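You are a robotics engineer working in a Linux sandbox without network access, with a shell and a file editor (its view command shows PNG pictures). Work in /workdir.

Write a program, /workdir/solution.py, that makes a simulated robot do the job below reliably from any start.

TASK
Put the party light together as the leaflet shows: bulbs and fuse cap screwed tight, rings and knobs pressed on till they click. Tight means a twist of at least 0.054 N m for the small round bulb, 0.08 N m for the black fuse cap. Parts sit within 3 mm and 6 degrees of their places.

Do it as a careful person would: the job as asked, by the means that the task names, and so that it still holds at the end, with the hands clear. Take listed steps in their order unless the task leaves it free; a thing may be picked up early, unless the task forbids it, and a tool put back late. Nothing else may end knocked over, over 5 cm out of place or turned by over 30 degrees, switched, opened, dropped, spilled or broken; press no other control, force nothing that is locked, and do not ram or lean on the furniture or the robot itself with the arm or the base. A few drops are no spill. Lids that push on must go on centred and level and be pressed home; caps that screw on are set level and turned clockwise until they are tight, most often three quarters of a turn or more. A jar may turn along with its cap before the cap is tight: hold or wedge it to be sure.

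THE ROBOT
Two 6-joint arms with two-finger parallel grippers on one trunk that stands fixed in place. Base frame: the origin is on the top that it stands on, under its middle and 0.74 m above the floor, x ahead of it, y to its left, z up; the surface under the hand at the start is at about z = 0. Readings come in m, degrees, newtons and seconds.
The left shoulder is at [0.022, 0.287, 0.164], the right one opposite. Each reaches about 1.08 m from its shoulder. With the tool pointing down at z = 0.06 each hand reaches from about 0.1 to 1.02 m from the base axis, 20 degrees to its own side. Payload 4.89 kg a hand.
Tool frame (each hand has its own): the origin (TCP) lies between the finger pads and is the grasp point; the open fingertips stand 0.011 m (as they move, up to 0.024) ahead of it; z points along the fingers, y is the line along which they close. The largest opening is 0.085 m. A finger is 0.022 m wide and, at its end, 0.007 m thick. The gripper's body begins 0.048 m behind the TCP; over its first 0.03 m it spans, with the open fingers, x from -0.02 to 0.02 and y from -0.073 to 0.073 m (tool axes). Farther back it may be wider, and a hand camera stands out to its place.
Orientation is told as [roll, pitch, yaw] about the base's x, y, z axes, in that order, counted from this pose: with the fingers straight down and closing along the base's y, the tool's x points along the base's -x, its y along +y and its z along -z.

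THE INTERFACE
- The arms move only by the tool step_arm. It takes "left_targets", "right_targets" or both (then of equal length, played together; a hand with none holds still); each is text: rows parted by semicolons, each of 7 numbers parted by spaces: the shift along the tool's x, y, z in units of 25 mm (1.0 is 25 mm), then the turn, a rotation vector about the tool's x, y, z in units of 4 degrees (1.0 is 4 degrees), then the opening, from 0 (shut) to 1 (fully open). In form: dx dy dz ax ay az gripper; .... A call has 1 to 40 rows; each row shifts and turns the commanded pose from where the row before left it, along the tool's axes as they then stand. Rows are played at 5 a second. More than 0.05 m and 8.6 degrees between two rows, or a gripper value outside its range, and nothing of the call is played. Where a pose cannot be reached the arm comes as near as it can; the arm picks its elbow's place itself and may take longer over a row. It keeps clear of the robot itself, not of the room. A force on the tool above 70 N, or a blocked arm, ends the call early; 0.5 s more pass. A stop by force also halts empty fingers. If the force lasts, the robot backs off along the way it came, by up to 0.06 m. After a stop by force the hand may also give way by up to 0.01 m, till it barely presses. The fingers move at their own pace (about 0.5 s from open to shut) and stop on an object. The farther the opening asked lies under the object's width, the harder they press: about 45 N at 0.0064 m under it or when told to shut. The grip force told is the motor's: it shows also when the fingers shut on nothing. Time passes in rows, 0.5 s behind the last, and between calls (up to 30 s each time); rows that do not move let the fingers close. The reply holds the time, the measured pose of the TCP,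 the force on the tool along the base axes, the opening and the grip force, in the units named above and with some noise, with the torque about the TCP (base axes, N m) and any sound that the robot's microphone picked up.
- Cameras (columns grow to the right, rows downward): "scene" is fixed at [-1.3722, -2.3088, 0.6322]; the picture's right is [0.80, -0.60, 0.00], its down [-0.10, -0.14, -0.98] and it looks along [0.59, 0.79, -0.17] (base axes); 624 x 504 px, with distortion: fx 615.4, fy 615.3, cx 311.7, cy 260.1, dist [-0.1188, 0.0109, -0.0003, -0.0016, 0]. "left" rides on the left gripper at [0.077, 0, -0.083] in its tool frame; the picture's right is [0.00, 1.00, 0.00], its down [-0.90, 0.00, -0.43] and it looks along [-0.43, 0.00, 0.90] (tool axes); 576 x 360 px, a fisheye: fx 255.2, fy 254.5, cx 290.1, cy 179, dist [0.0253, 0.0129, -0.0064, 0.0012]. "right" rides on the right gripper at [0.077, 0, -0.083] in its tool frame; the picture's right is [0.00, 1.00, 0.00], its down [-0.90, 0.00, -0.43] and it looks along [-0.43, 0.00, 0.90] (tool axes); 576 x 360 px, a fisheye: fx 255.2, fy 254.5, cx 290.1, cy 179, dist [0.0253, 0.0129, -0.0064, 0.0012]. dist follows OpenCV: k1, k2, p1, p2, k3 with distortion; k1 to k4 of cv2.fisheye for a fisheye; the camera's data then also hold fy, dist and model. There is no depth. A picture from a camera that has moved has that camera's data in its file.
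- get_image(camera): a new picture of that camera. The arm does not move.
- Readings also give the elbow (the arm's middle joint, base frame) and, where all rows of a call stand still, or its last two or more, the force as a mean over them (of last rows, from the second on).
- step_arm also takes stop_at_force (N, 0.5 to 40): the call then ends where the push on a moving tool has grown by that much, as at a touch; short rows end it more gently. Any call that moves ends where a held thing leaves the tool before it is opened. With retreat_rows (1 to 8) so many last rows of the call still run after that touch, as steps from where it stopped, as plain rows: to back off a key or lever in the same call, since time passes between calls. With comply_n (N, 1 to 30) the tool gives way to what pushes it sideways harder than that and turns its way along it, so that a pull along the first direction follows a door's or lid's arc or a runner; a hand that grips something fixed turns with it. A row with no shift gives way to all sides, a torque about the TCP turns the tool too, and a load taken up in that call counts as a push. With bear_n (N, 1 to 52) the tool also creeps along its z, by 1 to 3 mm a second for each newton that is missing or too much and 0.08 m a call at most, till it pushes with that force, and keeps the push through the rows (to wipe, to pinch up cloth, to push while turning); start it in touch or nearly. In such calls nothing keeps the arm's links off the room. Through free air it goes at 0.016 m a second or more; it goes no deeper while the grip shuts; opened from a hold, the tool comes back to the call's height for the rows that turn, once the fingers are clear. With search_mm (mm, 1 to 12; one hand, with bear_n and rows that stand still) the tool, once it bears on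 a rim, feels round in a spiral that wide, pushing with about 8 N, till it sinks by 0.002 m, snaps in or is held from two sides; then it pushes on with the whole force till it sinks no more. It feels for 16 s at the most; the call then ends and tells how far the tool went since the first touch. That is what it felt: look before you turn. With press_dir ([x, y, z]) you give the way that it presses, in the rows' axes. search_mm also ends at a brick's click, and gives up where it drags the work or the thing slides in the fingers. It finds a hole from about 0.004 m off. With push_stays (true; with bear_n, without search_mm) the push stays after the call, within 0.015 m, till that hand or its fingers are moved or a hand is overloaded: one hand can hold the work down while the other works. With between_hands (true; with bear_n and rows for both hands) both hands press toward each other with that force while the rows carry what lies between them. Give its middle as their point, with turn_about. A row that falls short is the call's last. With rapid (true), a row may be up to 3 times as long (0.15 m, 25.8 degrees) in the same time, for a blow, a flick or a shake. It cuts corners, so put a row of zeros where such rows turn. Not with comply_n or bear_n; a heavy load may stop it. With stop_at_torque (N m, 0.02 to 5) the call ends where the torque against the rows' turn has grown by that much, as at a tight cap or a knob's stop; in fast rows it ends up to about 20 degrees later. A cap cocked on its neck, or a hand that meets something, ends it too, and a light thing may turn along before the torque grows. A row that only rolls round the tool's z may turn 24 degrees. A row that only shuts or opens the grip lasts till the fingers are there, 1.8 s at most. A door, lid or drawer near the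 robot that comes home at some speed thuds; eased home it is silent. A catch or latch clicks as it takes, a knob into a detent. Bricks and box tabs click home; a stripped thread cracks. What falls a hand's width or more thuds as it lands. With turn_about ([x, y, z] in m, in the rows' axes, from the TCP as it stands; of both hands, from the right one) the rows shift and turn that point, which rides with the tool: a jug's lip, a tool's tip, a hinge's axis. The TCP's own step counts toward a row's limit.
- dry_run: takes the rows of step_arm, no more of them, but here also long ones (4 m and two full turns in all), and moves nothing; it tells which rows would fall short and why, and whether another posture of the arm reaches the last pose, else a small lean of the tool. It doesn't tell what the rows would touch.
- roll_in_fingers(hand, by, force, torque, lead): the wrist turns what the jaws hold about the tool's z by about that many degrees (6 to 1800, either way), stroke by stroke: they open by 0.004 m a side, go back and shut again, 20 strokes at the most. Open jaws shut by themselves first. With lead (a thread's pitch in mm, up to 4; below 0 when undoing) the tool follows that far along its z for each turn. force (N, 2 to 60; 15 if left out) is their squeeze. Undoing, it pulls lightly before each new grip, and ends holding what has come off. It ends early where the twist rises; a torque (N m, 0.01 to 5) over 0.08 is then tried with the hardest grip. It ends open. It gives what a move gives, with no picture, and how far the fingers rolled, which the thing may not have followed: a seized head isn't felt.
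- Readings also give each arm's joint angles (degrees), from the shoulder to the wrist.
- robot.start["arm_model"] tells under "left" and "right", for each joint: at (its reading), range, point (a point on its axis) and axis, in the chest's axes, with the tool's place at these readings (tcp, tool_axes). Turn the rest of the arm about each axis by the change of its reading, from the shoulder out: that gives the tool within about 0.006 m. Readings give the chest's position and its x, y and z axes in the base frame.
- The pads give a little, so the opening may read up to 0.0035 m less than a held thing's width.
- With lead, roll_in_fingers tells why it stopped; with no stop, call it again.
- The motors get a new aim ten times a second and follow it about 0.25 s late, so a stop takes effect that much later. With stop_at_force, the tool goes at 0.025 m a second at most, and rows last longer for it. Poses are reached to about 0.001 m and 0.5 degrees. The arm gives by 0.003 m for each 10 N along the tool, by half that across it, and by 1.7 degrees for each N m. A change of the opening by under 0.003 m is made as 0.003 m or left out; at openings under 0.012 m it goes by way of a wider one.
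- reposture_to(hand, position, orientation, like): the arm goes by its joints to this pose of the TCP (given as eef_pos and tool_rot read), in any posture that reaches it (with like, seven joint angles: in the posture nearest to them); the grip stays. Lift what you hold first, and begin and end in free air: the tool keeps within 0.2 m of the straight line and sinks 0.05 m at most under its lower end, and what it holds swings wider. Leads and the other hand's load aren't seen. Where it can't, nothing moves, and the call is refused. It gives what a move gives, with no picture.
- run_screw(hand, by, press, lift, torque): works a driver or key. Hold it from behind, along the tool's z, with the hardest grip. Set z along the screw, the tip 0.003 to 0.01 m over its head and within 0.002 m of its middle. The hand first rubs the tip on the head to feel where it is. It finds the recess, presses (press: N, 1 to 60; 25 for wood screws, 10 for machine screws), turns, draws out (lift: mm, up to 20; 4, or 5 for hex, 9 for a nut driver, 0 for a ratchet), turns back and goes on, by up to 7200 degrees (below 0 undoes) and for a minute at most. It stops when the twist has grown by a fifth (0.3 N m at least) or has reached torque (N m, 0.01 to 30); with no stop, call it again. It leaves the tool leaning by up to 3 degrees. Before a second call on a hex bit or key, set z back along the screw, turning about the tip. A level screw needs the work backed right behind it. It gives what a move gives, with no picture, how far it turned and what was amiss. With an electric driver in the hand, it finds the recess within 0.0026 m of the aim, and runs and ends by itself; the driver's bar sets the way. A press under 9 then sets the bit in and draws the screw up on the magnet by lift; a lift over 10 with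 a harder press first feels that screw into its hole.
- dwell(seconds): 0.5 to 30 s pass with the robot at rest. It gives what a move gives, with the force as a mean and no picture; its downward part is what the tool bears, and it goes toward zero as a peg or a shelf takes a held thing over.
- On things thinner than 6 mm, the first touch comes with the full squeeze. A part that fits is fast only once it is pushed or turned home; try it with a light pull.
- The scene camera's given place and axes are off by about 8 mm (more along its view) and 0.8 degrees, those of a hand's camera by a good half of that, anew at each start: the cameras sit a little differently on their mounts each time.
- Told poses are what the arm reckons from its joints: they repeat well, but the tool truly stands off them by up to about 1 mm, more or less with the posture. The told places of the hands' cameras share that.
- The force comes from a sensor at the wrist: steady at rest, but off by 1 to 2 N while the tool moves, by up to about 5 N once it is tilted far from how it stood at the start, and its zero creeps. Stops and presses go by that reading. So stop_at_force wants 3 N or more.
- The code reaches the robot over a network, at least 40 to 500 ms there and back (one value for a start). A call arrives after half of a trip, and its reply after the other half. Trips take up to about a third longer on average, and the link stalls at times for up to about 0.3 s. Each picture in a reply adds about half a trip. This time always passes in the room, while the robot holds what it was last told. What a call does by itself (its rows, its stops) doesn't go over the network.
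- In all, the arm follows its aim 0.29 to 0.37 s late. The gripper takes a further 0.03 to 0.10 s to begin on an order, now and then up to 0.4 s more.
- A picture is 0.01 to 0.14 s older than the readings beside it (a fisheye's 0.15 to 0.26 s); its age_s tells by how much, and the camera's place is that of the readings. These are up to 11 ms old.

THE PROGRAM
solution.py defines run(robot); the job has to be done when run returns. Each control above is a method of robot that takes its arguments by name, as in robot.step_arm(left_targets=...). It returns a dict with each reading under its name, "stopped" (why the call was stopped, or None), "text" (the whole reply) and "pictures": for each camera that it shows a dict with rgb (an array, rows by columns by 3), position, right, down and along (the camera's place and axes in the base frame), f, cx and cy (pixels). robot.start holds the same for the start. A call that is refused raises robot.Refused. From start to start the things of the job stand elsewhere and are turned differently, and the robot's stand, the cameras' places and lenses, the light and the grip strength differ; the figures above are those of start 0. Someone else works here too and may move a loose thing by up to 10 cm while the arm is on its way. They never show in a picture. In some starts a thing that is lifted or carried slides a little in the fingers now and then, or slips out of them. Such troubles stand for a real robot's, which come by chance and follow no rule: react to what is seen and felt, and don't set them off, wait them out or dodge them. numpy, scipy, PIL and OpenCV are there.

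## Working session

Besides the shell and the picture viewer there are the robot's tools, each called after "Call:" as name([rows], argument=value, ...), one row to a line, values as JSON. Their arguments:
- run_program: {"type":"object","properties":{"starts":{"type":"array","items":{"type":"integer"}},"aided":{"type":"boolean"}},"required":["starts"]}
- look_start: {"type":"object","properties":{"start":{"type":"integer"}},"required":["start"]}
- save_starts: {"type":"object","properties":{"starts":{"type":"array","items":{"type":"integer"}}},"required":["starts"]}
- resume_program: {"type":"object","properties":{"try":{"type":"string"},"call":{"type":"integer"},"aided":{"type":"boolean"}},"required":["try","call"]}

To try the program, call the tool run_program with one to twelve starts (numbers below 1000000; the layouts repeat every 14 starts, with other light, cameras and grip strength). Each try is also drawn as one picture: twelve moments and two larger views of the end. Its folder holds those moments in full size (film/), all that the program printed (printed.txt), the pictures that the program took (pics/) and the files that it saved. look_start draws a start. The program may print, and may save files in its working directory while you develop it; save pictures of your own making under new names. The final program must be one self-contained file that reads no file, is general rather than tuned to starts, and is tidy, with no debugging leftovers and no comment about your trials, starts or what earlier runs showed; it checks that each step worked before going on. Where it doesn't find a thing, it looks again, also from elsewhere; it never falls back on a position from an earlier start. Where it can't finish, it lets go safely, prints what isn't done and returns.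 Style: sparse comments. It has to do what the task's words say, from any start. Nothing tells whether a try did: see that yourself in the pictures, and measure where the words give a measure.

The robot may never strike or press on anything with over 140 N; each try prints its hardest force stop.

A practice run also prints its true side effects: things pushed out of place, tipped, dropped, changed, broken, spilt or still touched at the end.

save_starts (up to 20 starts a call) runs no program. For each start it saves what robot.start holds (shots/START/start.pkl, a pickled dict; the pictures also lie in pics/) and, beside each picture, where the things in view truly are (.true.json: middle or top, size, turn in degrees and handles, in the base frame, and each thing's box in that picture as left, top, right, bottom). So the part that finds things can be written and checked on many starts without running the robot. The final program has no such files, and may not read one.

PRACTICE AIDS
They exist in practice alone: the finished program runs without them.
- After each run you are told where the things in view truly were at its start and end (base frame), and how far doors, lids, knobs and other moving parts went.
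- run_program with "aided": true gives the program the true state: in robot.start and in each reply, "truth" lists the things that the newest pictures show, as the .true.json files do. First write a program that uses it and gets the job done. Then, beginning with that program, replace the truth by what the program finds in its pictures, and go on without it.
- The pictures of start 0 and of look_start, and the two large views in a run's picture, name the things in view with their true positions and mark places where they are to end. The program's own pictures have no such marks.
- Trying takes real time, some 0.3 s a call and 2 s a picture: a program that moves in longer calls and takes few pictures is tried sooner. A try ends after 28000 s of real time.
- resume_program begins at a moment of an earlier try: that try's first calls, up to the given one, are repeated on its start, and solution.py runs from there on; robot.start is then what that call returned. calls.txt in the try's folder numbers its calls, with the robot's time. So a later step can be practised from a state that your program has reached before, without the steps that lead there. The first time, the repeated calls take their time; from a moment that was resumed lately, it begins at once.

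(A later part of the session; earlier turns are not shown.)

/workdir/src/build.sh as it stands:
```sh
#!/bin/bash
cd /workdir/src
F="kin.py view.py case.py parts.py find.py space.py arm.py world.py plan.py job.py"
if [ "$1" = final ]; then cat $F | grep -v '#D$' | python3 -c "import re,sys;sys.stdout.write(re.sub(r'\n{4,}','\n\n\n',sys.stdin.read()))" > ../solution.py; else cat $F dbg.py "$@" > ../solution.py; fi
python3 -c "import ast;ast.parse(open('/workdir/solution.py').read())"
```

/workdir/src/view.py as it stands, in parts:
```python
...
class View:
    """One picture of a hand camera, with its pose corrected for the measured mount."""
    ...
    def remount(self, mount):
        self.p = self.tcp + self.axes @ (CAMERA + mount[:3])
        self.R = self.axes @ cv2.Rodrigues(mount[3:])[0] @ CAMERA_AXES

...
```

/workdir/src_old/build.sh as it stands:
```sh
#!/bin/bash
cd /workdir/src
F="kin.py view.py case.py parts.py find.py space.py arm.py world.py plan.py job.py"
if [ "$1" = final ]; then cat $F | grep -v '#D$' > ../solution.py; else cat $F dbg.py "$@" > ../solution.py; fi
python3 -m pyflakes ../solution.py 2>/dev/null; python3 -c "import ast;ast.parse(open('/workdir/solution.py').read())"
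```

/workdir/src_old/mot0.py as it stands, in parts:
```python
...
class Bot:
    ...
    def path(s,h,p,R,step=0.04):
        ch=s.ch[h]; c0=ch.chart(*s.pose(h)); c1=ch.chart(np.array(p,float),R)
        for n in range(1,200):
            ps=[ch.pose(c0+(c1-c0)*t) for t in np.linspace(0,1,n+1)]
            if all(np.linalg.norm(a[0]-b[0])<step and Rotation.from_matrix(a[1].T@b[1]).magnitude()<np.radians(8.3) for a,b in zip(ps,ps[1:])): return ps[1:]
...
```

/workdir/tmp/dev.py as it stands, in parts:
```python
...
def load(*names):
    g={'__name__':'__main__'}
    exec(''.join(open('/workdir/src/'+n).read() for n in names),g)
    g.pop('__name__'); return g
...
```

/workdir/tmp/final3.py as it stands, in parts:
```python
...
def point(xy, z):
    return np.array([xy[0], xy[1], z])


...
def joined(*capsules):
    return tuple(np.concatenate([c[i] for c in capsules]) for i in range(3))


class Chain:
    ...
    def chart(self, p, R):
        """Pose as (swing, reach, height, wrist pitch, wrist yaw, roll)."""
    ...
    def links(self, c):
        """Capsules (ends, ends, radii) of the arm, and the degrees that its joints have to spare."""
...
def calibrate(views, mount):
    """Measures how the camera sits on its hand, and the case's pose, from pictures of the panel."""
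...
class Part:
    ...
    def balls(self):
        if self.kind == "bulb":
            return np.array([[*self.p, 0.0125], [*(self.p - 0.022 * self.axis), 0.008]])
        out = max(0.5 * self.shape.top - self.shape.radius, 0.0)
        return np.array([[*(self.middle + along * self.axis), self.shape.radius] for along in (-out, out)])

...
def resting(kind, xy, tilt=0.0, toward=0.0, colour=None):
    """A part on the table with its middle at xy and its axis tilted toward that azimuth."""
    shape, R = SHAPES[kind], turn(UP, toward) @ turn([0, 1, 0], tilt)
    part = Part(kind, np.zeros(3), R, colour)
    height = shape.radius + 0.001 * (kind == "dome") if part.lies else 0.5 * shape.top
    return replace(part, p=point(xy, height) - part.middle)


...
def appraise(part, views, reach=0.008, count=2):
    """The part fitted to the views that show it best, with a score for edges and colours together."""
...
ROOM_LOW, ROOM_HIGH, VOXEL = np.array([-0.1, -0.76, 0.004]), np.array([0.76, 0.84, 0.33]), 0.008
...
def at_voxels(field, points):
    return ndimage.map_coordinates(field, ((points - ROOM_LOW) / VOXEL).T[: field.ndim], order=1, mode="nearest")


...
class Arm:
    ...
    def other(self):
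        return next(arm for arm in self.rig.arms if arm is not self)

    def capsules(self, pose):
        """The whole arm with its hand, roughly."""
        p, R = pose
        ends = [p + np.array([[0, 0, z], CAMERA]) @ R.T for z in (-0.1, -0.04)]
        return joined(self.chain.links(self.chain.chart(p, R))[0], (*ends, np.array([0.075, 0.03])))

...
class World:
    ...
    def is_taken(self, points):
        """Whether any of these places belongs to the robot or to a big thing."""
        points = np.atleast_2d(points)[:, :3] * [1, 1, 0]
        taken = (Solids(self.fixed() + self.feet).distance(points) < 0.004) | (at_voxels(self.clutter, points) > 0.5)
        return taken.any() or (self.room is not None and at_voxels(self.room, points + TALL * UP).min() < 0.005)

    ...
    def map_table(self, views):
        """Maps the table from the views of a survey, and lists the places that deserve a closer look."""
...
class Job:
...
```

View /workdir/runs/049_start236/film.png

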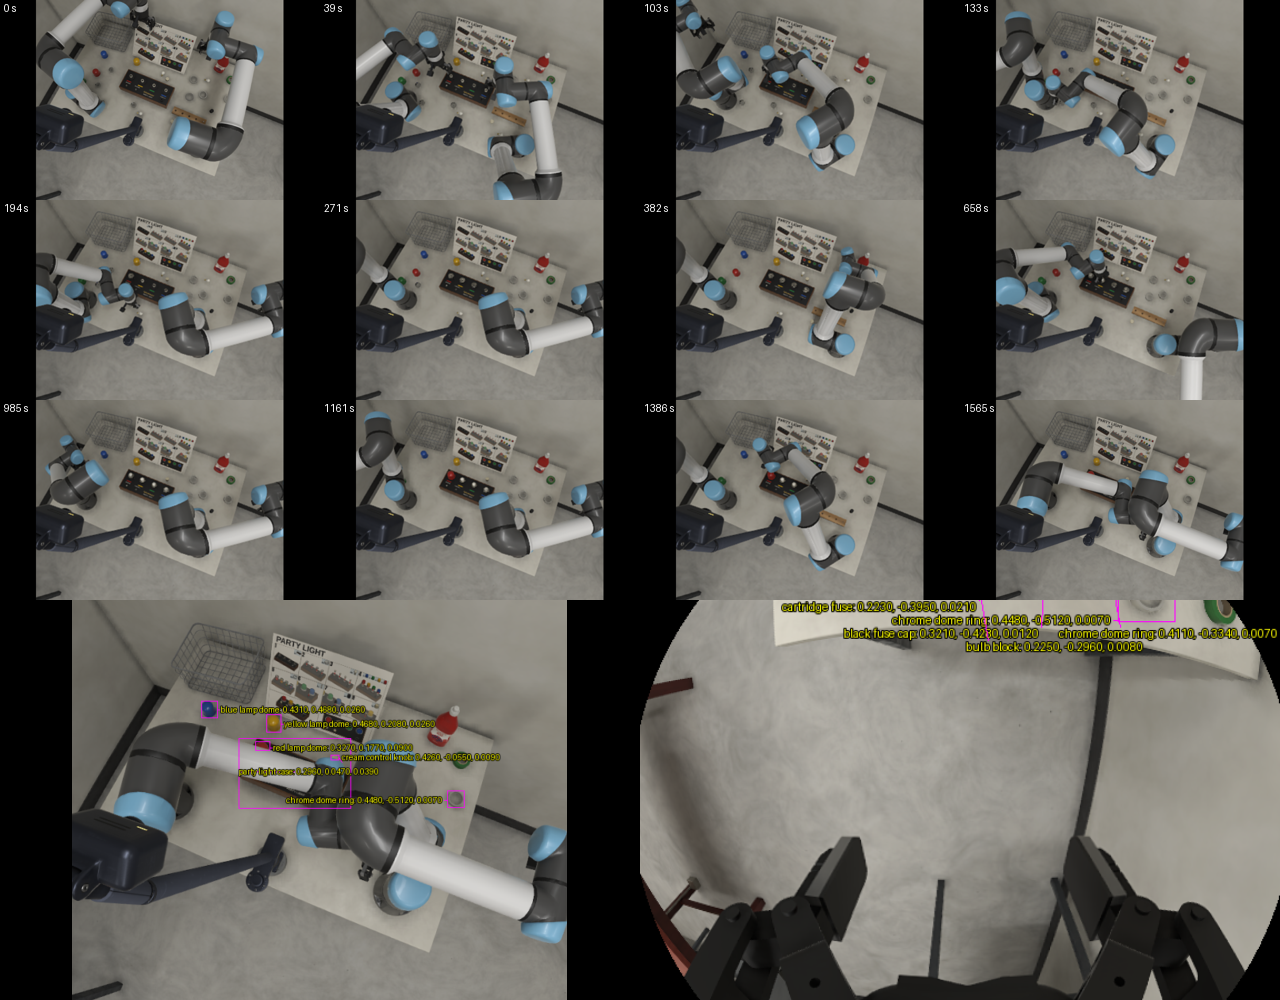

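```bash
cd /workdir/src; ./build.sh; cat world.py; sed -n 1,235p find.py
```

```text
TABLE_LOW, TABLE_HIGH = np.array([-0.06, -0.72]), np.array([0.7, 0.8])
TALL = 0.11
LAMPS = {colour: (x, LAMP_Y) for colour, x in LAMP_X.items()}


class World:
    """What is known of the table: the case and what is on it, the block, the loose parts and all the rest."""

    def __init__(self, arms):
        self.feet = [post(arm.chain.base, 0.076, 0.1) for arm in arms] + [post((0, 0), 0.045, 0.03)]
        self.case = self.block = self.clutter = self.filled = self.room = self.overview = None
        self.parts, self.doubts, self.news = [], [], []
        self.stacks = {spot: [(0.026, 0.006), (0.008, 0.02)] for spot in LAMPS.values()}
        self.stacks.update({spot: [(0.008, 0.02)] for spot in (*SHAFTS, HOLDER)})

    def fixed(self, sink=0.0):
        rows = [(*self.case[:2], self.case[3], 0.18, 0.075, 0.0, PANEL_Z - sink)]
        return rows + ([] if self.block is None else [(*self.block, 0.12, 0.025, 0.0, BLOCK_TOP)])

    def solids(self, without=None):
        """Everything known on the table, but for one loose part or one spot of the panel."""
        rows = self.fixed(0.006 if without in self.stacks else 0.0)
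        for spot, stack in self.stacks.items():
            rows += [post(on_case(self.case, *spot), r, PANEL_Z + top) for r, top in stack if spot != without]
        rows += [post(ball, ball[3], part.height) for part in self.parts if part is not without for ball in part.balls()]
        return Solids(rows)

    def is_taken(self, points):
        """Whether any of these places belongs to the robot or to a big thing."""
        points = np.atleast_2d(points)[:, :3] * [1, 1, 0]
        taken = (Solids(self.fixed() + self.feet).distance(points) < 0.004) | (at_voxels(self.clutter, points) > 0.5)
        return taken.any() or (self.room is not None and at_voxels(self.room, points + TALL * UP).min() < 0.005)

    def free_spots(self):
        """Places on the table with room around them, and how much."""
        spots = level_grid((0.15, -0.45), (0.5, 0.6), 0.02, 0.0).reshape(-1, 3)
        room = np.minimum(Solids(list(self.solids().rows) + self.feet).distance(spots), at_voxels(self.room, spots + 0.03 * UP))
        found = []
        for i in np.argsort(-room):
            if room[i] > 0.035 and all(np.linalg.norm(spots[i] - other) > 0.09 for other, _ in found):
                found.append((spots[i], room[i]))
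        return found

    def map_table(self, views):
        """Maps the table from the views of a survey, and lists the places that deserve a closer look."""
        first = self.overview is None
        self.place_block(find_block(views, TABLE_LOW, TABLE_HIGH))
        shadows = [(*foot[:5], foot[5] + 0.07, foot[6]) for foot in self.feet] + [(-0.1, 0, 0, 0.15, 0.6, 0, 0.1)]
        if first:
            self.clutter = ndimage.binary_dilation(strangers(views, Solids(self.fixed() + shadows), 0.048)).astype(float)
        self.update(views, TABLE_LOW, TABLE_HIGH)
        known = [(*row[:5], 0.02, row[6]) for row in self.fixed()]
        known += [post(part.middle, part.shape.radius + 0.005, 0.02) for part in self.parts if part.score > SURE]
        if first:
            self.filled = carve(views, strangers(views, Solids(known + shadows), 0.024))
            self.room = distances(self.filled)
            self.parts = [part for part in self.parts if part.in_block or not self.is_taken(part.middle)]
        else:
            grid = level_grid(TABLE_LOW, TABLE_HIGH, 0.002, 0.006)
            fresh = cv2.GaussianBlur(novelty(views, self.overview, grid).astype(np.float32), (0, 0), 3)
            self.news = [xy for xy in summits(grid, fresh, 0.12, 20) if not self.is_taken(point(xy, 0))]
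        self.overview = views
        covered = strangers(views, Solids(known + self.feet), 0.008).astype(np.float32)
        lone = cv2.GaussianBlur(covered, (0, 0), 1.5) - cv2.GaussianBlur(covered, (0, 0), 5)
        self.doubts, unsure = [], [part.p[:2] for part in self.parts if part.score < SURE]
        for xy in unsure + summits(FLOOR_PLAN, lone * (self.clutter == 0), 0.1, 4):
            on_table = (xy > TABLE_LOW).all() and (xy < TABLE_HIGH).all() and not self.is_taken(point(xy, 0))
            if on_table and all(np.linalg.norm(xy - other) > 0.06 for other in self.doubts):
                self.doubts.append(xy)

    def place_block(self, block):
        """Takes over a new sighting of the block; the fuse goes with it as long as it hasn't been taken out."""
        if block is None:
            return
        if self.block is None or any(part.in_block for part in self.parts):
            fuse = Part("fuse", point(block, FUSE_FOOT) + 0.1 * heading(np.degrees(block[2])), np.eye(3), score=0.5)
            self.parts = [part for part in self.parts if not part.in_block] + [fuse]
        self.block = block

    def sight_block(self, views):
        """Corrects the block's pose by close pictures; False if they don't show it."""
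        block, agreement = fit_outline(views, block_outline, self.block, (5, 3, 2), np.array([0.005, 0.005, 0.03]))
        note(f"   block {np.round((block - self.block) * 1000, 1)} {agreement:.2f}")  #D
        if agreement < 0.33:
            block = find_block(views[-1:], self.block[:2] - 0.26, self.block[:2] + 0.26)
        self.place_block(block)
        return block is not None

    def make_room(self, part):
        """Takes a part that was mapped as something else out of the things to keep clear of."""
        if at_voxels(self.room, point(part.middle, ROOM_LOW[2])[None])[0] < 0:
            near = np.linalg.norm(VOXELS[..., :2] - part.middle[:2], axis=-1) < part.shape.radius + 0.025
            self.filled[near & (VOXELS[..., 2] < TALL)] = False
            self.room = distances(self.filled)

    def update(self, views, low, high):
        """Brings the loose parts between low and high up to date."""
        def shows(part):
            inside = (part.p[:2] > low).all() and (part.p[:2] < high).all()
            in_view = any(view.sees(part.middle + part.shape.radius * AROUND).mean() > 0.8 for view in views)
            return inside and in_view and part.kind != "fuse" and not part.is_upset

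        shown = [part for part in self.parts if shows(part)]
        hidden = [part for part in self.parts if part not in shown]
        fresh = [part for part in guesses(views, low, high) if not self.is_taken(part.balls())]
        found = surest(appraise(part, views) for part in shown + fresh)
        found = [part for part in found if not any(part.overlaps(other) for other in hidden)]
        unclear = [replace(part, score=0.5 * part.score) for part in shown if not any(part.overlaps(other) for other in found)
                   and bareness(views, point(part.p, 0.0) + 0.7 * part.shape.radius * AROUND[None]).mean() < 0.6]
        self.parts = hidden + found + unclear

    def add(self, part):
        self.parts = [other for other in self.parts if not part.overlaps(other)] + [part]

    def matches(self, kind, colour, least=LIKELY):
        return [part for part in self.parts if (part.kind, part.colour) == (kind, colour) and part.score > least]

    def sight_case(self, view):
        """Corrects the case's pose by one picture; False if the picture doesn't show it."""
        for searched in (False, True):
            start = find_case([view])[0] if searched else self.case
            if start is None:
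                break
            masked = copy(view)
            masked.open = view.open.copy()
            for spot, stack in self.stacks.items():
                for r, top in stack:
                    masked.cover(on_case(start, *spot) + np.vstack([r * AROUND, r * AROUND + top * UP]))
            case, agreement = fit_outline([masked], panel_outline, start, (5, 2.5, 1.5), np.array([0.003, 0.003, 0.0002, 0.02]))
            note(f"   case {np.round((case - self.case) * 1000, 1)} {agreement:.2f}")  #D
            if agreement > 0.45:
                self.case = np.append(point(case, PANEL_Z), case[3])
                return True
        return False


LIKELY, SURE = 0.25, 0.42


def blend(views, grid):
    """White-balanced colours on the grid, and the direction of their edges as a doubled angle."""
    colour, swirl, total = 0, 0, 1e-12
    for view in views:
        rgb, sharp = view.plan_view(grid)
        weight = cv2.erode(sharp, np.ones((3, 3))) ** 5
        shade = np.log(rgb.mean(-1) + 10)
        slope = (cv2.Sobel(shade, -1, 0, 1) + 1j * cv2.Sobel(shade, -1, 1, 0)) / 8
        swirl = swirl + weight * slope**2 / (np.abs(slope) ** 2 + 0.015**2)
        colour = colour + weight[..., None] * rgb / view.white
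        total = total + weight
    return (colour / total[..., None]).astype(np.float32), (swirl / total).astype(np.complex64)


def roundness(swirl, radius):
    n = int(radius) + 3
    rows, columns = np.mgrid[-n: n + 1, -n: n + 1]
    ring = np.exp(-0.5 * ((np.hypot(rows, columns) - radius) / 0.6) ** 2)
    kernel = (ring / ring.sum() * np.exp(2j * np.arctan2(columns, rows))).astype(np.complex64)
    return cv2.filter2D(swirl.real, -1, kernel.real) + cv2.filter2D(swirl.imag, -1, kernel.imag)


def best_views(views, p, count):
    def merit(view):
        sight = view.p - p
        return view.sees(p + 0.025 * AROUND[::6]).mean() * sight[2] ** 2 / np.linalg.norm(sight) ** 3

    return [view for view in sorted(views, key=merit, reverse=True)[:count] if view.sees(p[None])[0]]


def warmth(colours):
    return 1 - colours[..., 2] / (colours[..., 0] + 1e-6)


def ramp(value, poor, good):
    return float(np.clip((np.nan_to_num(value, nan=poor) - poor) / (good - poor), 0, 1))


def seen_only(colours):
    return colours[~np.isnan(colours[..., 0])]


def likeness(part, view):
    """How well the colours in and around a part's outline suit its kind, from 0 to 1."""
    if part.kind == "fuse":
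        return 1.0
    rim = view.project(part.outline(view.p)[0])
    middle = (rim.min(0) + rim.max(0)) / 2
    directions = AROUND[::2, :2]
    spokes = directions * ((rim - middle) @ directions.T).max(0)[:, None]
    inside = seen_only(view.colours(middle + np.array([0.25, 0.5, 0.7])[:, None, None] * spokes))
    gap = 0.008 * view.focal[0] / np.linalg.norm(part.p - view.p) + 1
    halo = seen_only(view.colours(middle + spokes + gap * directions))
    if len(inside) < 24 or len(halo) < 8:
        return 0.0
    if part.kind == "dome":
        shares = [hue_mask(200 * c[None], part.colour).mean() for c in (inside, halo)]
        return ramp(shares[0], 0.5, 0.85) * ramp(shares[1], 0.5, 0.15)
    grey = halo[np.ptp(halo, axis=1) < 0.16 * halo.max(1)]
    if len(grey) < 0.6 * len(halo):
        return 0.0
    table = np.median(grey, 0)
    shade, warm = inside.mean(1) / table.mean(), np.median(warmth(inside)) - warmth(table)
    if part.kind == "cap":
        return ramp(np.percentile(shade, 85), 0.85, 0.65) * ramp(abs(warm), 0.25, 0.15)
    if part.kind == "knob":
        return ramp(np.median(shade), 0.7, 0.9) * ramp(warm, 0.025, 0.05) * ramp(warm, 0.3, 0.2)
    if part.kind == "bulb":
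        stem = part.p - np.outer(np.linspace(0.016, 0.027, 8), part.axis)
        thread = view.colours(view.project(stem[:, None] + 0.002 * AROUND[::8]))
        globe = view.colours(view.project(part.p + 0.005 * AROUND[::6])).mean(0)
        red, _, blue = np.percentile(1 - thread / globe * globe[1] / thread[..., 1:2], 60, axis=(0, 1))
        return ramp(globe.mean() / table.mean(), 0.75, 0.95) * ramp(blue, 0.06, 0.15) * ramp(blue + red, 0.0, 0.05)
    chrome = ramp(abs(warm), 0.15, 0.08) * ramp(np.percentile(shade, 85), 0.4, 0.6)
    if part.is_upset:
        return chrome
    zones = view.colours(view.project(part.p + 0.013 * UP + np.arange(0.012, 0.0335, 0.0015)[:, None, None] * AROUND))
    steps = np.nan_to_num(np.abs(np.diff(zones.mean(-1), axis=0)))
    inner, outer = (np.percentile(zone.max(0), 40) + 1e-4 for zone in (steps[:6], steps[8:]))
    return chrome * (ramp(outer / inner, 0.8, 1.3) if part.kind == "ring" else ramp(inner / outer, 0.8, 1.5))


def on_brass(bulb, views):
    """The bulb, turned about its globe till its thread lies on the brass in the pictures."""
    angles, swings = np.arange(-30, 31), []
    threads = np.array([turn(UP, angle) @ -bulb.axis for angle in angles])
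    for view in views:
        colours = view.colours(view.project(bulb.p + np.linspace(0.017, 0.026, 10)[:, None, None] * threads))
        brass = np.nan_to_num((colours[..., 0] - colours[..., 2]) / (colours[..., 0] + 0.15)).mean(0)
        if np.ptp(brass) > 0.08:
            weights = np.clip((brass - np.percentile(brass, 12)) / np.ptp(brass) - 0.3, 1e-9, 0.25)
            swings.append(np.average(angles, weights=weights))
    return bulb.turned(np.mean(swings or 0.0))


def as_held(part, axes, view):
    """A part between the fingers as the picture shows it: a flat one can swing about the line of closing."""
    if part.kind not in ("ring", "reflector"):
        return part

    def best(angles, reach):
        tries = (part.turned(angle, axis=axes[:, 1]).swept([view], reach, plane=axes.T[::2]) for angle in angles)
        return max(tries, key=lambda found: found[1])

    swung, evidence = best(range(-60, 61, 5), 0.006)
    return swung if best((-5, 0, 5), 0.002)[1] < 0.6 * evidence else part


def appraise(part, views, reach=0.008, count=2):
    """The part fitted to the views that show it best, with a score for edges and colours together."""
    views = best_views(views, part.middle, count)
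    swings = range(-15, 16, 5) if part.lies else [0]
    part = max((part.turned(swing).swept(views, reach) for swing in swings), key=lambda found: found[1])[0]
    if not any(likeness(part, view) > 0 for view in views):
        return replace(part, score=0.0)
    part = part.fitted(views)
    if part.kind == "bulb":
        part = on_brass(part, views)
    edges = part.score if part.kind in ("ring", "reflector") else min(1.6 * part.score, 0.3 + 0.7 * part.score)
    return replace(part, score=edges * np.mean([likeness(part, view) for view in views]))


def recognise(kind, colour, xy, views):
    """The part near xy, in whichever of its ways of resting suits the pictures best."""
    poses = [resting(kind, xy, tilt, toward, colour) for tilt in SHAPES[kind].tilts
             for toward in (range(0, 360, 10) if tilt % 180 else [0])]
    rough = sorted((part.swept(views, 0.036, 0.0015) for part in poses), key=lambda found: -found[1])
    likely = [part for rank, (part, _) in enumerate(rough) if rank < 8 or not part.lies]
    fits = [appraise(part, views, 0.002, len(views)) for part in likely]
    return max(fits, key=lambda part: (part.score > LIKELY, part.swept(views, 0.0)[1]))


def guesses(views, low, high, cell=0.0015):
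    """Parts that might lie on the table, from round edges and from spots of colour."""
    grid = level_grid(low, high, cell, 0.013)
    colour, swirl = blend(views, grid)

    def blur(image, radius):
        return cv2.GaussianBlur(image.astype(np.float32), (0, 0), radius / cell)

    def peaks(score, least):
        return summits(grid, score, least, 8)

    def other_end(xy, score):
        places = xy + 0.021 * AROUND[:, :2]
        return places[np.argmax(ndimage.map_coordinates(score, ((places - grid[0, 0, :2]) / cell).T, order=1))]

    shade, warm = colour.mean(-1) + 0.01, warmth(colour)
    rounds = {kind: blur(roundness(swirl, radius / cell), MM) for kind, radius in
              (("ring", 0.0275), ("reflector", 0.019), ("knob", 0.0123))}
    for kind, score in rounds.items():
        yield from (resting(kind, xy) for xy in peaks(score, 0.17))
    for xy in peaks(1 - blur(shade, 0.005) / blur(shade, 0.02), 0.25):
        yield resting("cap", xy)
    globes, brass = rounds["knob"] + blur(shade, 0.005) / blur(shade, 0.015), blur(warm, 0.003) - blur(warm, 0.012)
    for xy in peaks(brass, 0.07):
        yield lying_bulb(other_end(xy, globes), azimuth(xy - other_end(xy, globes)))
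    for xy in peaks(rounds["knob"], 0.17):
        yield lying_bulb(xy, azimuth(other_end(xy, brass) - xy))
    colour = 200 * blend(views, grid + 0.017 * UP.astype(np.float32))[0]
    for name in COLOURS:
        yield from (resting("dome", xy, colour=name) for xy in peaks(blur(hue_mask(colour, name), 0.012), 0.6))


def bareness(views, grid):
    """The share of the views, by their sharpness, that see bare table at each point; 1 where none sees it."""
    laid = [view.plan_view(grid, view.bare) for view in views]
    return (sum(bare * sharp**2 for bare, sharp in laid) + 1e-4) / (sum(sharp**2 for _, sharp in laid) + 1e-4)


def novelty(views, earlier, grid):
    """The share of the views that see something at each point where the same views saw something else earlier."""
    changed, total = 0.0, 1e-4
    for view, old in zip(views, earlier):
        (now, sharp), (then, was_sharp) = view.plan_view(grid), old.plan_view(grid)
        now, then = (rgb / np.float32(white) for rgb, white in ((now, view.white), (then, old.white)))
        beyond = np.maximum(now - cv2.dilate(then, disc(1)), cv2.erode(then, disc(1)) - now).max(-1)
        weight = np.minimum(sharp, was_sharp) ** 2
        changed = changed + weight * (beyond > 0.05) * (view.plan_view(grid, view.bare)[0] == 0)
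        total = total + weight
    return changed / total


def summits(grid, score, least, apart):
    """The grid's places where the score peaks, highest first."""
    tops = (score == cv2.dilate(score, disc(apart))) & (score > least)
    return list(grid[tops][np.argsort(-score[tops]), :2])


def surest(parts):
    """The likely ones among parts that compete for the same places."""
    kept = []
    for part in sorted(parts, key=lambda part: -part.score):
        if part.score > LIKELY and not any(part.overlaps(other) for other in kept):
            kept.append(part)
    return kept


def block_outline(view, block):
    points, tangents = rectangle(0, 0, 0.12, 0.025, 0.006)
    points = np.vstack([points] + [0.0065 * AROUND[::3] + [x, 0, 0] for x in (-0.1, -0.05, 0.0, 0.05)])
    tangents = np.vstack([tangents] + [np.cross(UP, AROUND[::3])] * 4)
    R = turn(UP, np.degrees(block[2]))
    return point(block, BLOCK_TOP) + points @ R.T, tangents @ R.T, np.ones(len(points)), np.ones(len(points), bool)


def hollow(views, p):
    """The evidence that the block has an empty hole at p."""
    rim, shifts = p + 0.0065 * AROUND, level_grid([-0.003] * 2, [0.0035] * 2, MM, 0.0).reshape(-1, 3)
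    return sum(view.support(rim, np.cross(UP, AROUND), shifts).mean(1).max() - 0.47 for view in best_views(views, p, 3))


def find_block(views, low, high, cell=0.002):
    """(x, y, yaw) of the wooden block, with its fuse end ahead; None if it isn't seen."""
    grid = level_grid(low, high, cell, BLOCK_TOP)
    hsv = cv2.cvtColor(blend(views, grid)[0], cv2.COLOR_RGB2HSV)
    wood = (np.abs(hsv[..., 0] - 32) < 12) & (hsv[..., 1] > 0.22) & (hsv[..., 2] > 0.45)
    best = None, 0.35
    for contour in cv2.findContours(wood.astype(np.uint8), cv2.RETR_EXTERNAL, cv2.CHAIN_APPROX_SIMPLE)[0]:
        (column, row), sides, angle = cv2.minAreaRect(contour)
        if 0.21 < cell * max(sides) < 0.28 and 0.04 < cell * min(sides) < 0.08:
            middle = grid[0, 0, :2] + cell * np.array([row, column])
            for flip in (0, 180):
                yaw = np.radians(flip - angle + (90 if sides[0] > sides[1] else 0))
                near = best_views(views, point(middle, BLOCK_TOP), 3)
                block, score = fit_outline(near, block_outline, [*middle, yaw], (6, 3, 2))
                back, front = point(block, BLOCK_TOP) + np.outer([-0.1, 0.1], heading(np.degrees(block[2])))
                if score > best[1] and hollow(views, back) > hollow(views, front):
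                    best = block, score
    return best[0]
```

Call:
run_program(starts=[236])

```text
start 236: the program ran to its end; ended at 1644 s after 784 calls; force stops 0; side effects: none; picture: runs/050_start236/film.png
truly, at the start (base frame, m): party light case middle [0.296, 0.047, 0.039], turned -91.0 degrees; lamp reflector middle [0.339, 0.361, 0.007], turned 163.0 degrees; red lamp dome middle [0.273, 0.451, 0.026], turned -89.0 degrees; lamp reflector middle [0.085, 0.304, 0.007], turned -158.0 degrees; yellow lamp dome middle [0.468, 0.208, 0.026], turned -92.0 degrees; lamp reflector middle [0.193, 0.397, 0.007], turned 155.0 degrees; green lamp dome middle [0.174, 0.52, 0.026], turned 137.0 degrees; lamp reflector middle [0.154, 0.09, 0.007], turned -84.0 degrees; blue lamp dome middle [0.431, 0.468, 0.026], turned 11.0 degrees; cartridge fuse middle [0.223, -0.395, 0.021], turned -91.0 degrees; small round bulb middle [0.452, -0.008, 0.01], turned 88.0 degrees; chrome dome ring middle [0.361, -0.25, 0.007], turned -17.0 degrees; small round bulb middle [0.53, -0.326, 0.01], turned 5.0 degrees; chrome dome ring middle [0.448, -0.512, 0.007], turned -101.0 degrees; small round bulb middle [0.118, 0.026, 0.01], turned 14.0 degrees; chrome dome ring middle [0.496, -0.234, 0.007], turned 139.0 degrees
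truly, at the end (base frame, m): party light case middle [0.295, 0.048, 0.039], turned -91.0 degrees; red lamp dome middle [0.326, 0.179, 0.09], turned -59.0 degrees; yellow lamp dome middle [0.324, 0.091, 0.09], turned -61.0 degrees; green lamp dome middle [0.322, 0.003, 0.09], turned 77.0 degrees; blue lamp dome middle [0.319, -0.085, 0.09], turned -78.0 degrees; chrome dome ring middle [0.323, 0.091, 0.065], turned 28.0 degrees; chrome dome ring middle [0.325, 0.179, 0.065], turned -26.0 degrees; chrome dome ring middle [0.32, -0.085, 0.065], turned 124.0 degrees; chrome dome ring middle [0.321, 0.003, 0.065], turned 149.0 degrees; cream control knob middle [0.252, 0.181, 0.069], turned 2.0 degrees; cream control knob middle [0.251, 0.109, 0.069], turned -41.0 degrees; black fuse cap middle [0.247, -0.083, 0.084], turned 51.0 degrees; wire basket middle [0.6, 0.48, 0.075], turned -86.0 degrees; insulating tape middle [0.6, -0.49, 0.01], turned -90.0 degrees; dish soap middle [0.65, -0.38, 0.113], turned -102.0 degrees; bulb block middle [0.225, -0.296, 0.008], turned -91.0 degrees
left 0 sim 1644.3 real 2219
```

```bash
cd /workdir; cp tmp/final3.py solution.py; d=$(ls -d runs/*_start236 | tail -1); echo $d; head -4 $d/notes.txt | cut -c1-1200; sed -n '/== dome red/,$p' $d/notes.txt | grep -v "^   dry" | cut -c1-200 | head -70
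```

```text
runs/050_start236
calibration left [    1.3    -4.     12.5    -6.      5.3    -3.8   295.7    47.1    58.  -1595.3   842.2]
calibration right [   -8.8    -0.3     1.3     2.4     2.1     0.1   295.8    47.4    58.  -1593.4   849.5]
fuse(0.22,-0.40)0.50 yellow dome(0.47,0.21)0.96 knob(0.43,-0.06)0.93 cap(0.32,-0.43)0.90 red dome(0.27,0.45)0.87 ring(0.50,-0.23)0.85 green dome(0.17,0.52)0.82 ring(0.45,-0.51)0.81 blue dome(0.43,0.47)0.81 knob(0.15,-0.20)0.81 bulb(0.09,-0.29)0.75 ring(0.36,-0.25)0.72 bulb(0.12,0.02)0.71 bulb(0.46,-0.01)0.70 ring(0.41,-0.33)0.59 reflector(0.09,0.30)0.58 reflector(0.19,0.40)0.56 bulb(0.53,-0.33)0.55 reflector(0.34,0.36)0.53 reflector(0.15,0.09)0.50 doubts 18 news []
   pic 22 calibrate_closely
== dome red t=895.0 call 288
take red dome [0.274 0.451 0.   ] left (15, 12)
   pic 86 take
   glance [(array([-0.2, -0.2]), np.float64(0.99))]
   pic 87 take
   confirm [-0.1 -0. ] 0.0 0.99 0.99
   grip 0.0455 17.0
   pic 88 sight
   case [-0.2 -0.   0.  -3.5] 0.97
   seat (45,)
   pic 89 sight
   case [-0.  -0.1  0.   0.1] 0.96
   [305 step] stopped in row 7 (left hand): the force on the tool changed by as much as was asked; the commanded pose now lies on the row's line, as far along as the tool got
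   down 0.1 [-1.  -0.5  0.7]
   pic 90 is_in_place
   seen [-0.8 -0.5] 0.91
== dome yellow t=938.1 call 308
take yellow dome [0.468 0.208 0.   ] left (-15, -15)
   pic 91 take
   glance [(array([-0.2,  0.5]), np.float64(0.86))]
   pic 92 take
   confirm [-0.2  0. ] 0.0 0.84 0.76
   grip 0.0455 16.6
   pic 93 sight
   case [ 0.2 -0.  -0.   0.1] 0.95
   seat (15,)
   pic 94 sight
   case [ 0.1  0.1 -0.1  0.1] 0.96
   [324 step] stopped in row 5 (left hand): the force on the tool changed by as much as was asked; the commanded pose now lies on the row's line, as far along as the tool got
   down 0.1 [-0.2 -0.9  1.3]
   pic 95 is_in_place
   seen [-1.8 -0.8] 0.65
== dome green t=975.4 call 327
take green dome [0.175 0.521 0.   ] left (45, 33)
   pic 96 take
   glance [(array([ 0.1, -1.2]), np.float64(0.82))]
   pic 97 take
   confirm [-0.2  0. ] 0.0 0.82 0.84
   grip 0.0468 20.8
   pic 98 sight
   case [-0.1 -0.1  0.4 -0.8] 0.93
   seat (-15,)
   pic 99 sight
   case [-0.   0.1  0.2  0.3] 0.93
   [344 step] stopped in row 10 (left hand): the force on the tool changed by as much as was asked; the commanded pose now lies on the row's line, as far along as the tool got
   down -0.1 [-0.5  0.2  0.3]
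   pic 100 is_in_place
   seen [-1.2  0.2] 0.76
== dome blue t=1024.0 call 347
take blue dome [0.431 0.468 0.   ] left (30, 0)
   pic 101 take
   glance [(array([0.6, 0.1]), np.float64(0.99))]
   pic 102 take
   confirm [-0.3 -0. ] 0.0 0.94 0.87
   grip 0.046 16.8
   pic 103 sight
   case [ 0.4 -0.4  0.  -0.9] 0.96
   seat (-60,)
   pic 104 sight
   case [-0.2  0.2  0.2  0.4] 0.98
   [363 step] stopped in row 7 (left hand): the force on the tool changed by as much as was asked; the commanded pose now lies on the row's line, as far along as the tool got
   down 0.3 [-0.4 -0.7  0.8]
   pic 105 is_in_place
   seen [-0.4 -0.4] 0.75
== ring red t=1068.6 call 366
take ring [ 0.448 -0.512  0.   ] right (-30, 0)
   pic 106 take
   glance [(array([-0.2,  0.5]), np.float64(0.8))]
   pic 107 take
   confirm [ 0.2 -0. ] 0.0 0.81 0.84
```

```bash
cd /workdir; python3 - <<'EOF'
import json,glob,cv2,numpy as np
fs=sorted(glob.glob('runs/049_start236/pics/*.json'))
fs=[f for f in fs if 'true' not in f]
print(len(fs), json.load(open(fs[-1])).keys())
ims=[]
for f in fs[-24:]:
    d=json.load(open(f)); p=np.array(d['position']); a=np.array(d['along'])
    print(f.split('/')[-1], np.round(p,2), 'looks at', np.round((p-a*p[2]/a[2])[:2],2))
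    im=cv2.imread(f.replace('.json','.png')); im=cv2.resize(im,(384,240)); cv2.putText(im,f.split('/')[-1][:-5],(5,18),0,0.6,(0,255,255),2); ims.append(im)
cv2.imwrite('tmp/f236.png', np.vstack([np.hstack(ims[i:i+4]) for i in range(0,16,4)]))
EOF
sed -n 1,169p src/view.py | grep -n "def \|class " ; grep -n "def hue_mask" -A12 src/*.py
```

```text
117 dict_keys(['position', 'right', 'down', 'along', 'f', 'cx', 'cy', 'fy', 'dist', 'model', 'age_s'])
468_left.json [0.22 0.44 0.19] looks at [0.26 0.45]
470_left.json [0.22 0.44 0.22] looks at [0.27 0.45]
474_left.json [0.19 0.49 0.22] looks at [0.24 0.52]
476_left.json [0.19 0.49 0.19] looks at [0.23 0.52]
486_left.json [0.29 0.14 0.28] looks at [0.33 0.19]
488_left.json [0.29 0.14 0.25] looks at [0.33 0.18]
494_left.json [0.29 0.14 0.24] looks at [0.33 0.18]
497_left.json [0.07 0.16 0.18] looks at [0.07 0.01]
500_left.json [ 0.18 -0.03  0.18] looks at [0.05 0.05]
505_right.json [0.08 0.04 0.22] looks at [0.08 0.04]
511_right.json [0.27 0.38 0.18] looks at [0.14 0.46]
517_left.json [0.18 0.45 0.22] looks at [0.18 0.45]
534_right.json [0.28 0.38 0.18] looks at [0.14 0.46]
540_left.json [0.4  0.65 0.18] looks at [0.48 0.78]
543_left.json [0.57 0.82 0.18] looks at [0.44 0.75]
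546_left.json [0.12 0.54 0.22] looks at [0.12 0.54]
549_left.json [0.12 0.54 0.22] looks at [0.13 0.54]
552_left.json [0.11 0.55 0.22] looks at [0.11 0.55]
561_right.json [-0.04  0.2   0.18] looks at [0.03 0.34]
567_right.json [-0.12  0.29  0.18] looks at [-0.04  0.42]
751_right.json [0.33 0.21 0.18] looks at [0.49 0.21]
758_left.json [0.45 0.2  0.22] looks at [0.44 0.2 ]
761_left.json [0.45 0.22 0.22] looks at [0.45 0.23]
768_left.json [ 0.11 -0.21  0.18] looks at [ 0.11 -0.36]
3:def disc(radius):
7:class View:
10:    def __init__(self, picture, tcp, mount, width, capsules):
23:    def remount(self, mount):
27:    def mask(self):
41:    def bare(self):
53:    def grain(self):
64:    def support(self, points, tangents, shifts):
70:    def cover(self, points):
75:    def project(self, points):
83:    def rays(self, pixels):
92:    def at_height(self, pixels, z):
97:    def sample(image, pixels, how=cv2.INTER_LINEAR):
103:    def sees(self, points):
106:    def colours(self, pixels):
111:    def plan_view(self, grid, image=None):
120:    def across(self, points, tangents):
126:    def find_edges(self, points, tangents, signs, reach):
148:def fit_outline(views, outline, start, reaches, prior=None):
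158:        def misses(x):
161:        def residuals(x):
src/case.py:16:def hue_mask(rgb, colour, least=0.35, spread=24):
src/case.py-17-    hsv = cv2.cvtColor(np.asarray(rgb, np.float32) / 255, cv2.COLOR_RGB2HSV)
src/case.py-18-    return (np.abs((hsv[..., 0] - HUES[colour] + 180) % 360 - 180) < spread) & (hsv[..., 1] > least) & (hsv[..., 2] > 0.1)
src/case.py-19-
src/case.py-20-
src/case.py-21-def rectangle(x, y, half_x, half_y, spacing):
src/case.py-22-    """Points and anticlockwise tangents on a level rectangle, corners left out."""
src/case.py-23-    points, tangents = [], []
src/case.py-24-    for out, reach, half in (((0, -1), half_y, half_x), ((1, 0), half_x, half_y),
src/case.py-25-                             ((0, 1), half_y, half_x), ((-1, 0), half_x, half_y)):
src/case.py-26-        out, along = np.array([*out, 0.0]), np.array([-out[1], out[0], 0.0])
src/case.py-27-        for t in np.linspace(-1, 1, 2 + int(2 * half / spacing)) * (half - 0.002):
src/case.py-28-            points.append(np.array([x, y, 0.0]) + reach * out + t * along)
```

View /workdir/tmp/f236.png

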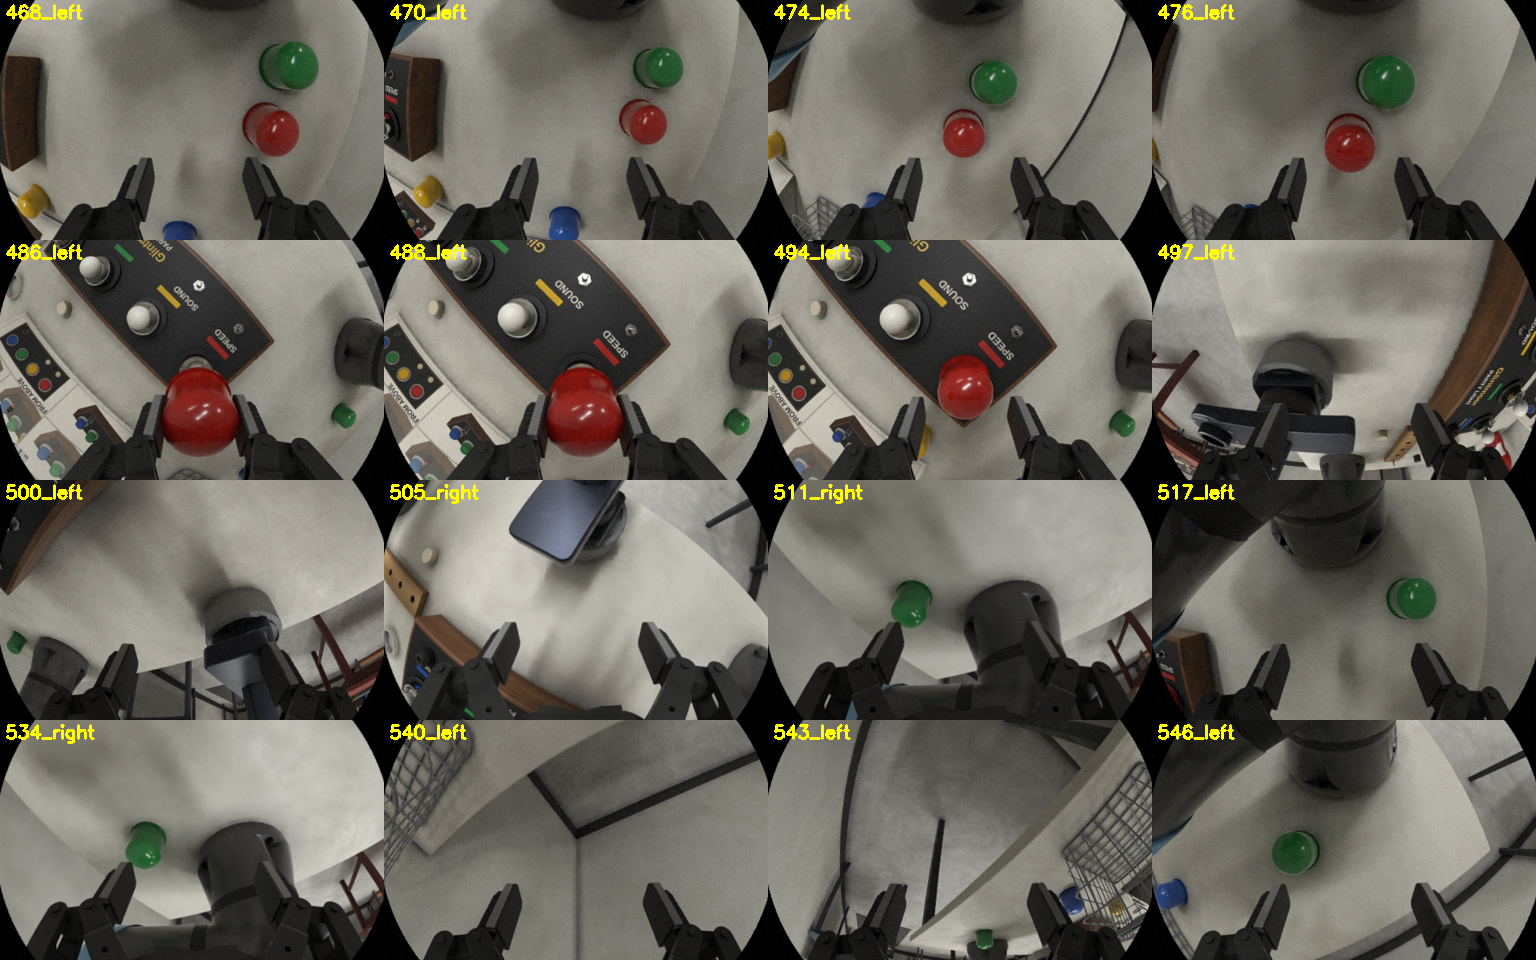

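```bash
cd /workdir; sed -n 7,62p src/view.py; cat > tmp/replay236.py <<'EOF'
import sys, json, glob, pickle, os
os.makedirs('/workdir/tmp/rp', exist_ok=True); os.chdir('/workdir/tmp/rp')
sys.path.insert(0, '/workdir/tmp')
import importlib; S = importlib.import_module(sys.argv[2] if len(sys.argv) > 2 else 'final3')
import numpy as np, cv2
run = sys.argv[1]
class Robot: start = pickle.load(open('/workdir/shots/0/start.pkl', 'rb'))
job = S.Job(Robot)
def load(f):
    d = json.load(open(f)); d = {k: (np.array(v) if isinstance(v, list) else v) for k, v in d.items()}
    d['rgb'] = cv2.imread(f.replace('.json', '.png'))[..., ::-1].copy()
    R = np.column_stack([d['right'], d['down'], d['along']]) @ np.linalg.inv(S.CAMERA_AXES)
    u, _, v = np.linalg.svd(R); R = u @ v
    return d, (d['position'] - R @ S.CAMERA, R)
fs = [f for f in sorted(glob.glob(f'/workdir/runs/{run}/pics/*.json')) if 'true' not in f and not os.path.basename(f).startswith('000')]
def view(f, arm, other=None, width=0.085):
    d, pose = load(f)
    own = arm.chain.links(arm.chain.chart(*pose))[0]
    caps = S.joined(S.MAST, own, *([arm.other.capsules(other)] if other else []))
    return S.View(d, pose[0], arm.mount, width, caps)
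L, Rr = job.arms
views = {L: [], Rr: []}
for i in range(11):
    a, b = fs[2 * i], fs[2 * i + 1]
    assert 'left' in a and 'right' in b
    views[L].append(view(a, L, load(b)[1])); views[Rr].append(view(b, Rr, load(a)[1]))
res = {arm: S.calibrate(views[arm], arm.mount) for arm in job.arms}
for arm, r in res.items():
    arm.mount = r[0]
    for v in views[arm]: v.remount(arm.mount)
w = job.world
w.case = max(res.values(), key=lambda r: r[2])[1]
w.map_table(views[L] + views[Rr])
print(" ".join(f"{p.name}({p.p[0]:.2f},{p.p[1]:.2f}){p.score:.2f}" for p in w.parts))
print('doubts', np.round(w.doubts, 2).tolist())
dome = S.resting('dome', (0.468, 0.208), colour='yellow')
print('appraise', S.appraise(dome, views[L] + views[Rr]).score, 'taken balls', w.is_taken(dome.balls()), 'middle', w.is_taken(dome.middle),
      'clutter', S.at_voxels(w.clutter, dome.balls()[:, :3]), 'room', S.at_voxels(w.room, (S.point(dome.middle, S.TALL))[None]))
img = np.dstack([w.clutter * 255, w.filled[:, :, 0] * 255, w.filled[:, :, 13] * 255]).astype(np.uint8)
img = cv2.resize(img, None, fx=5, fy=5, interpolation=0)
for xy, c in [(p.p, (255, 255, 255)) for p in w.parts] + [(d, (0, 200, 255)) for d in w.doubts] + [(dome.p, (255, 0, 255))]:
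    i, j = ((xy[:2] - S.ROOM_LOW[:2]) / S.VOXEL * 5 + 2).astype(int); cv2.circle(img, (j, i), 8, c, 2)
cv2.imwrite('/workdir/tmp/map236.png', img[::-1, ::-1])
EOF
python3 tmp/replay236.py 049_start236
```

```text
class View:
    """One picture of a hand camera, with its pose corrected for the measured mount."""

    def __init__(self, picture, tcp, mount, width, capsules):
        self.soft = cv2.GaussianBlur(np.asarray(picture["rgb"], np.float32), (0, 0), 0.7)
        self.focal = np.array([picture["f"], picture["fy"]])
        self.middle = np.array([picture["cx"], picture["cy"]])
        self.dist = picture["dist"]
        u, _, v = np.linalg.svd(np.column_stack([picture["right"], picture["down"], picture["along"]]))
        self.tcp, self.axes = tcp, u @ v @ CAMERA_AXES.T
        self.width, self.capsules = width, capsules
        self.remount(mount)
        self.mask()
        pixels = self.soft[::4, ::4][self.open[::4, ::4] > 0]
        self.white = np.median(pixels[pixels.sum(1) >= np.percentile(pixels.sum(1), 60)], 0)

    def remount(self, mount):
        self.p = self.tcp + self.axes @ (CAMERA + mount[:3])
        self.R = self.axes @ cv2.Rodrigues(mount[3:])[0] @ CAMERA_AXES

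    def mask(self):
        """Marks the pixels that the robot itself doesn't cover."""
        rows, columns = np.indices(self.soft.shape[:2])
        self.open = (np.hypot(columns - self.middle[0], rows - self.middle[1]) < 1.09 * self.focal[0]).astype(np.uint8)
        self.open[[0, -1]] = self.open[:, [0, -1]] = 0
        for corners in hand_blocks(self.width):
            self.cover(self.tcp + corners @ self.axes.T)
        for a, b, r in zip(*self.capsules):
            stops = np.linspace(a, b, 2 + int(np.linalg.norm(b - a) / 0.05))
            balls = [c + (r + 0.004) * SPHERE for c in stops]
            for pair in zip(balls, balls[1:]):
                self.cover(np.vstack(pair))

    @cached_property
    def bare(self):
        """Marks the wide, even, grey areas: nothing stands between them and the camera."""
        rgb = cv2.GaussianBlur(self.soft / self.white, (0, 0), 0.8).astype(np.float32)
        shade = np.log(rgb.mean(-1) + 0.05)
        slope = np.hypot(cv2.Sobel(shade, -1, 0, 1), cv2.Sobel(shade, -1, 1, 0)) / 8
        even = (slope < 0.018) & (np.ptp(rgb, axis=-1) < 0.12 * rgb.max(-1)) & (rgb.max(-1) > 0.4) & (self.open > 0)
        areas = ndimage.label(cv2.morphologyEx(even.astype(np.uint8), cv2.MORPH_OPEN, disc(4)))[0]
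        wide = np.bincount(areas.ravel()) > 2500
        wide[0] = False
        return cv2.dilate(wide[areas].astype(np.uint8), disc(1)) & self.open

    @cached_property
    def grain(self):
        """The picture's edges, thinned and smoothed, with their direction as a doubled angle."""
        shade = np.log(self.soft + 12)
        square = ((cv2.Sobel(shade, -1, 1, 0) + 1j * cv2.Sobel(shade, -1, 0, 1)) ** 2).mean(-1) / 64
        size, angle = np.sqrt(np.abs(square)).astype(np.float32), np.angle(square) / 2
        pixels, step = np.indices(size.shape)[::-1].transpose(1, 2, 0), np.dstack([np.cos(angle), np.sin(angle)])
        ridge = size >= np.maximum(self.sample(size, pixels + step), self.sample(size, pixels - step))
        weight = 2.5 * ridge * self.open * size**2 / (size**2 + 0.012**2)
        doubled = np.dstack([weight * np.cos(2 * angle), weight * np.sin(2 * angle)])
        return cv2.GaussianBlur(doubled.astype(np.float32), (0, 0), 1.0)
fuse(0.22,-0.39)0.50 knob(0.43,-0.05)0.92 cap(0.32,-0.43)0.89 ring(0.50,-0.23)0.85 red dome(0.27,0.45)0.85 blue dome(0.43,0.47)0.82 green dome(0.17,0.52)0.81 ring(0.45,-0.51)0.80 knob(0.15,-0.20)0.80 bulb(0.09,-0.29)0.74 bulb(0.12,0.02)0.71 ring(0.36,-0.25)0.70 bulb(0.46,-0.01)0.70 reflector(0.09,0.30)0.62 bulb(0.53,-0.33)0.57 ring(0.41,-0.33)0.57 reflector(0.19,0.40)0.56 reflector(0.34,0.36)0.55 reflector(0.15,0.09)0.52
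doubts [[0.07000000029802322, 0.029999999329447746], [0.1599999964237213, 0.44999998807907104], [0.10999999940395355, 0.5299999713897705], [0.019999999552965164, 0.3100000023841858], [0.46000000834465027, 0.7599999904632568], [0.12999999523162842, 0.6800000071525574], [0.4300000071525574, 0.6899999976158142], [-0.05000000074505806, 0.4000000059604645], [0.5899999737739563, -0.5], [0.46000000834465027, 0.20999999344348907], [0.10999999940395355, -0.3400000035762787], [-0.05999999865889549, -0.4300000071525574], [-0.05999999865889549, 0.03999999910593033], [0.15000000596046448, -0.46000000834465027], [0.6000000238418579, 0.6899999976158142], [0.11999999731779099, 0.3400000035762787]]
appraise 0.9592972235246138 taken balls True middle True clutter [1. 1.] room [0.03908132]
```

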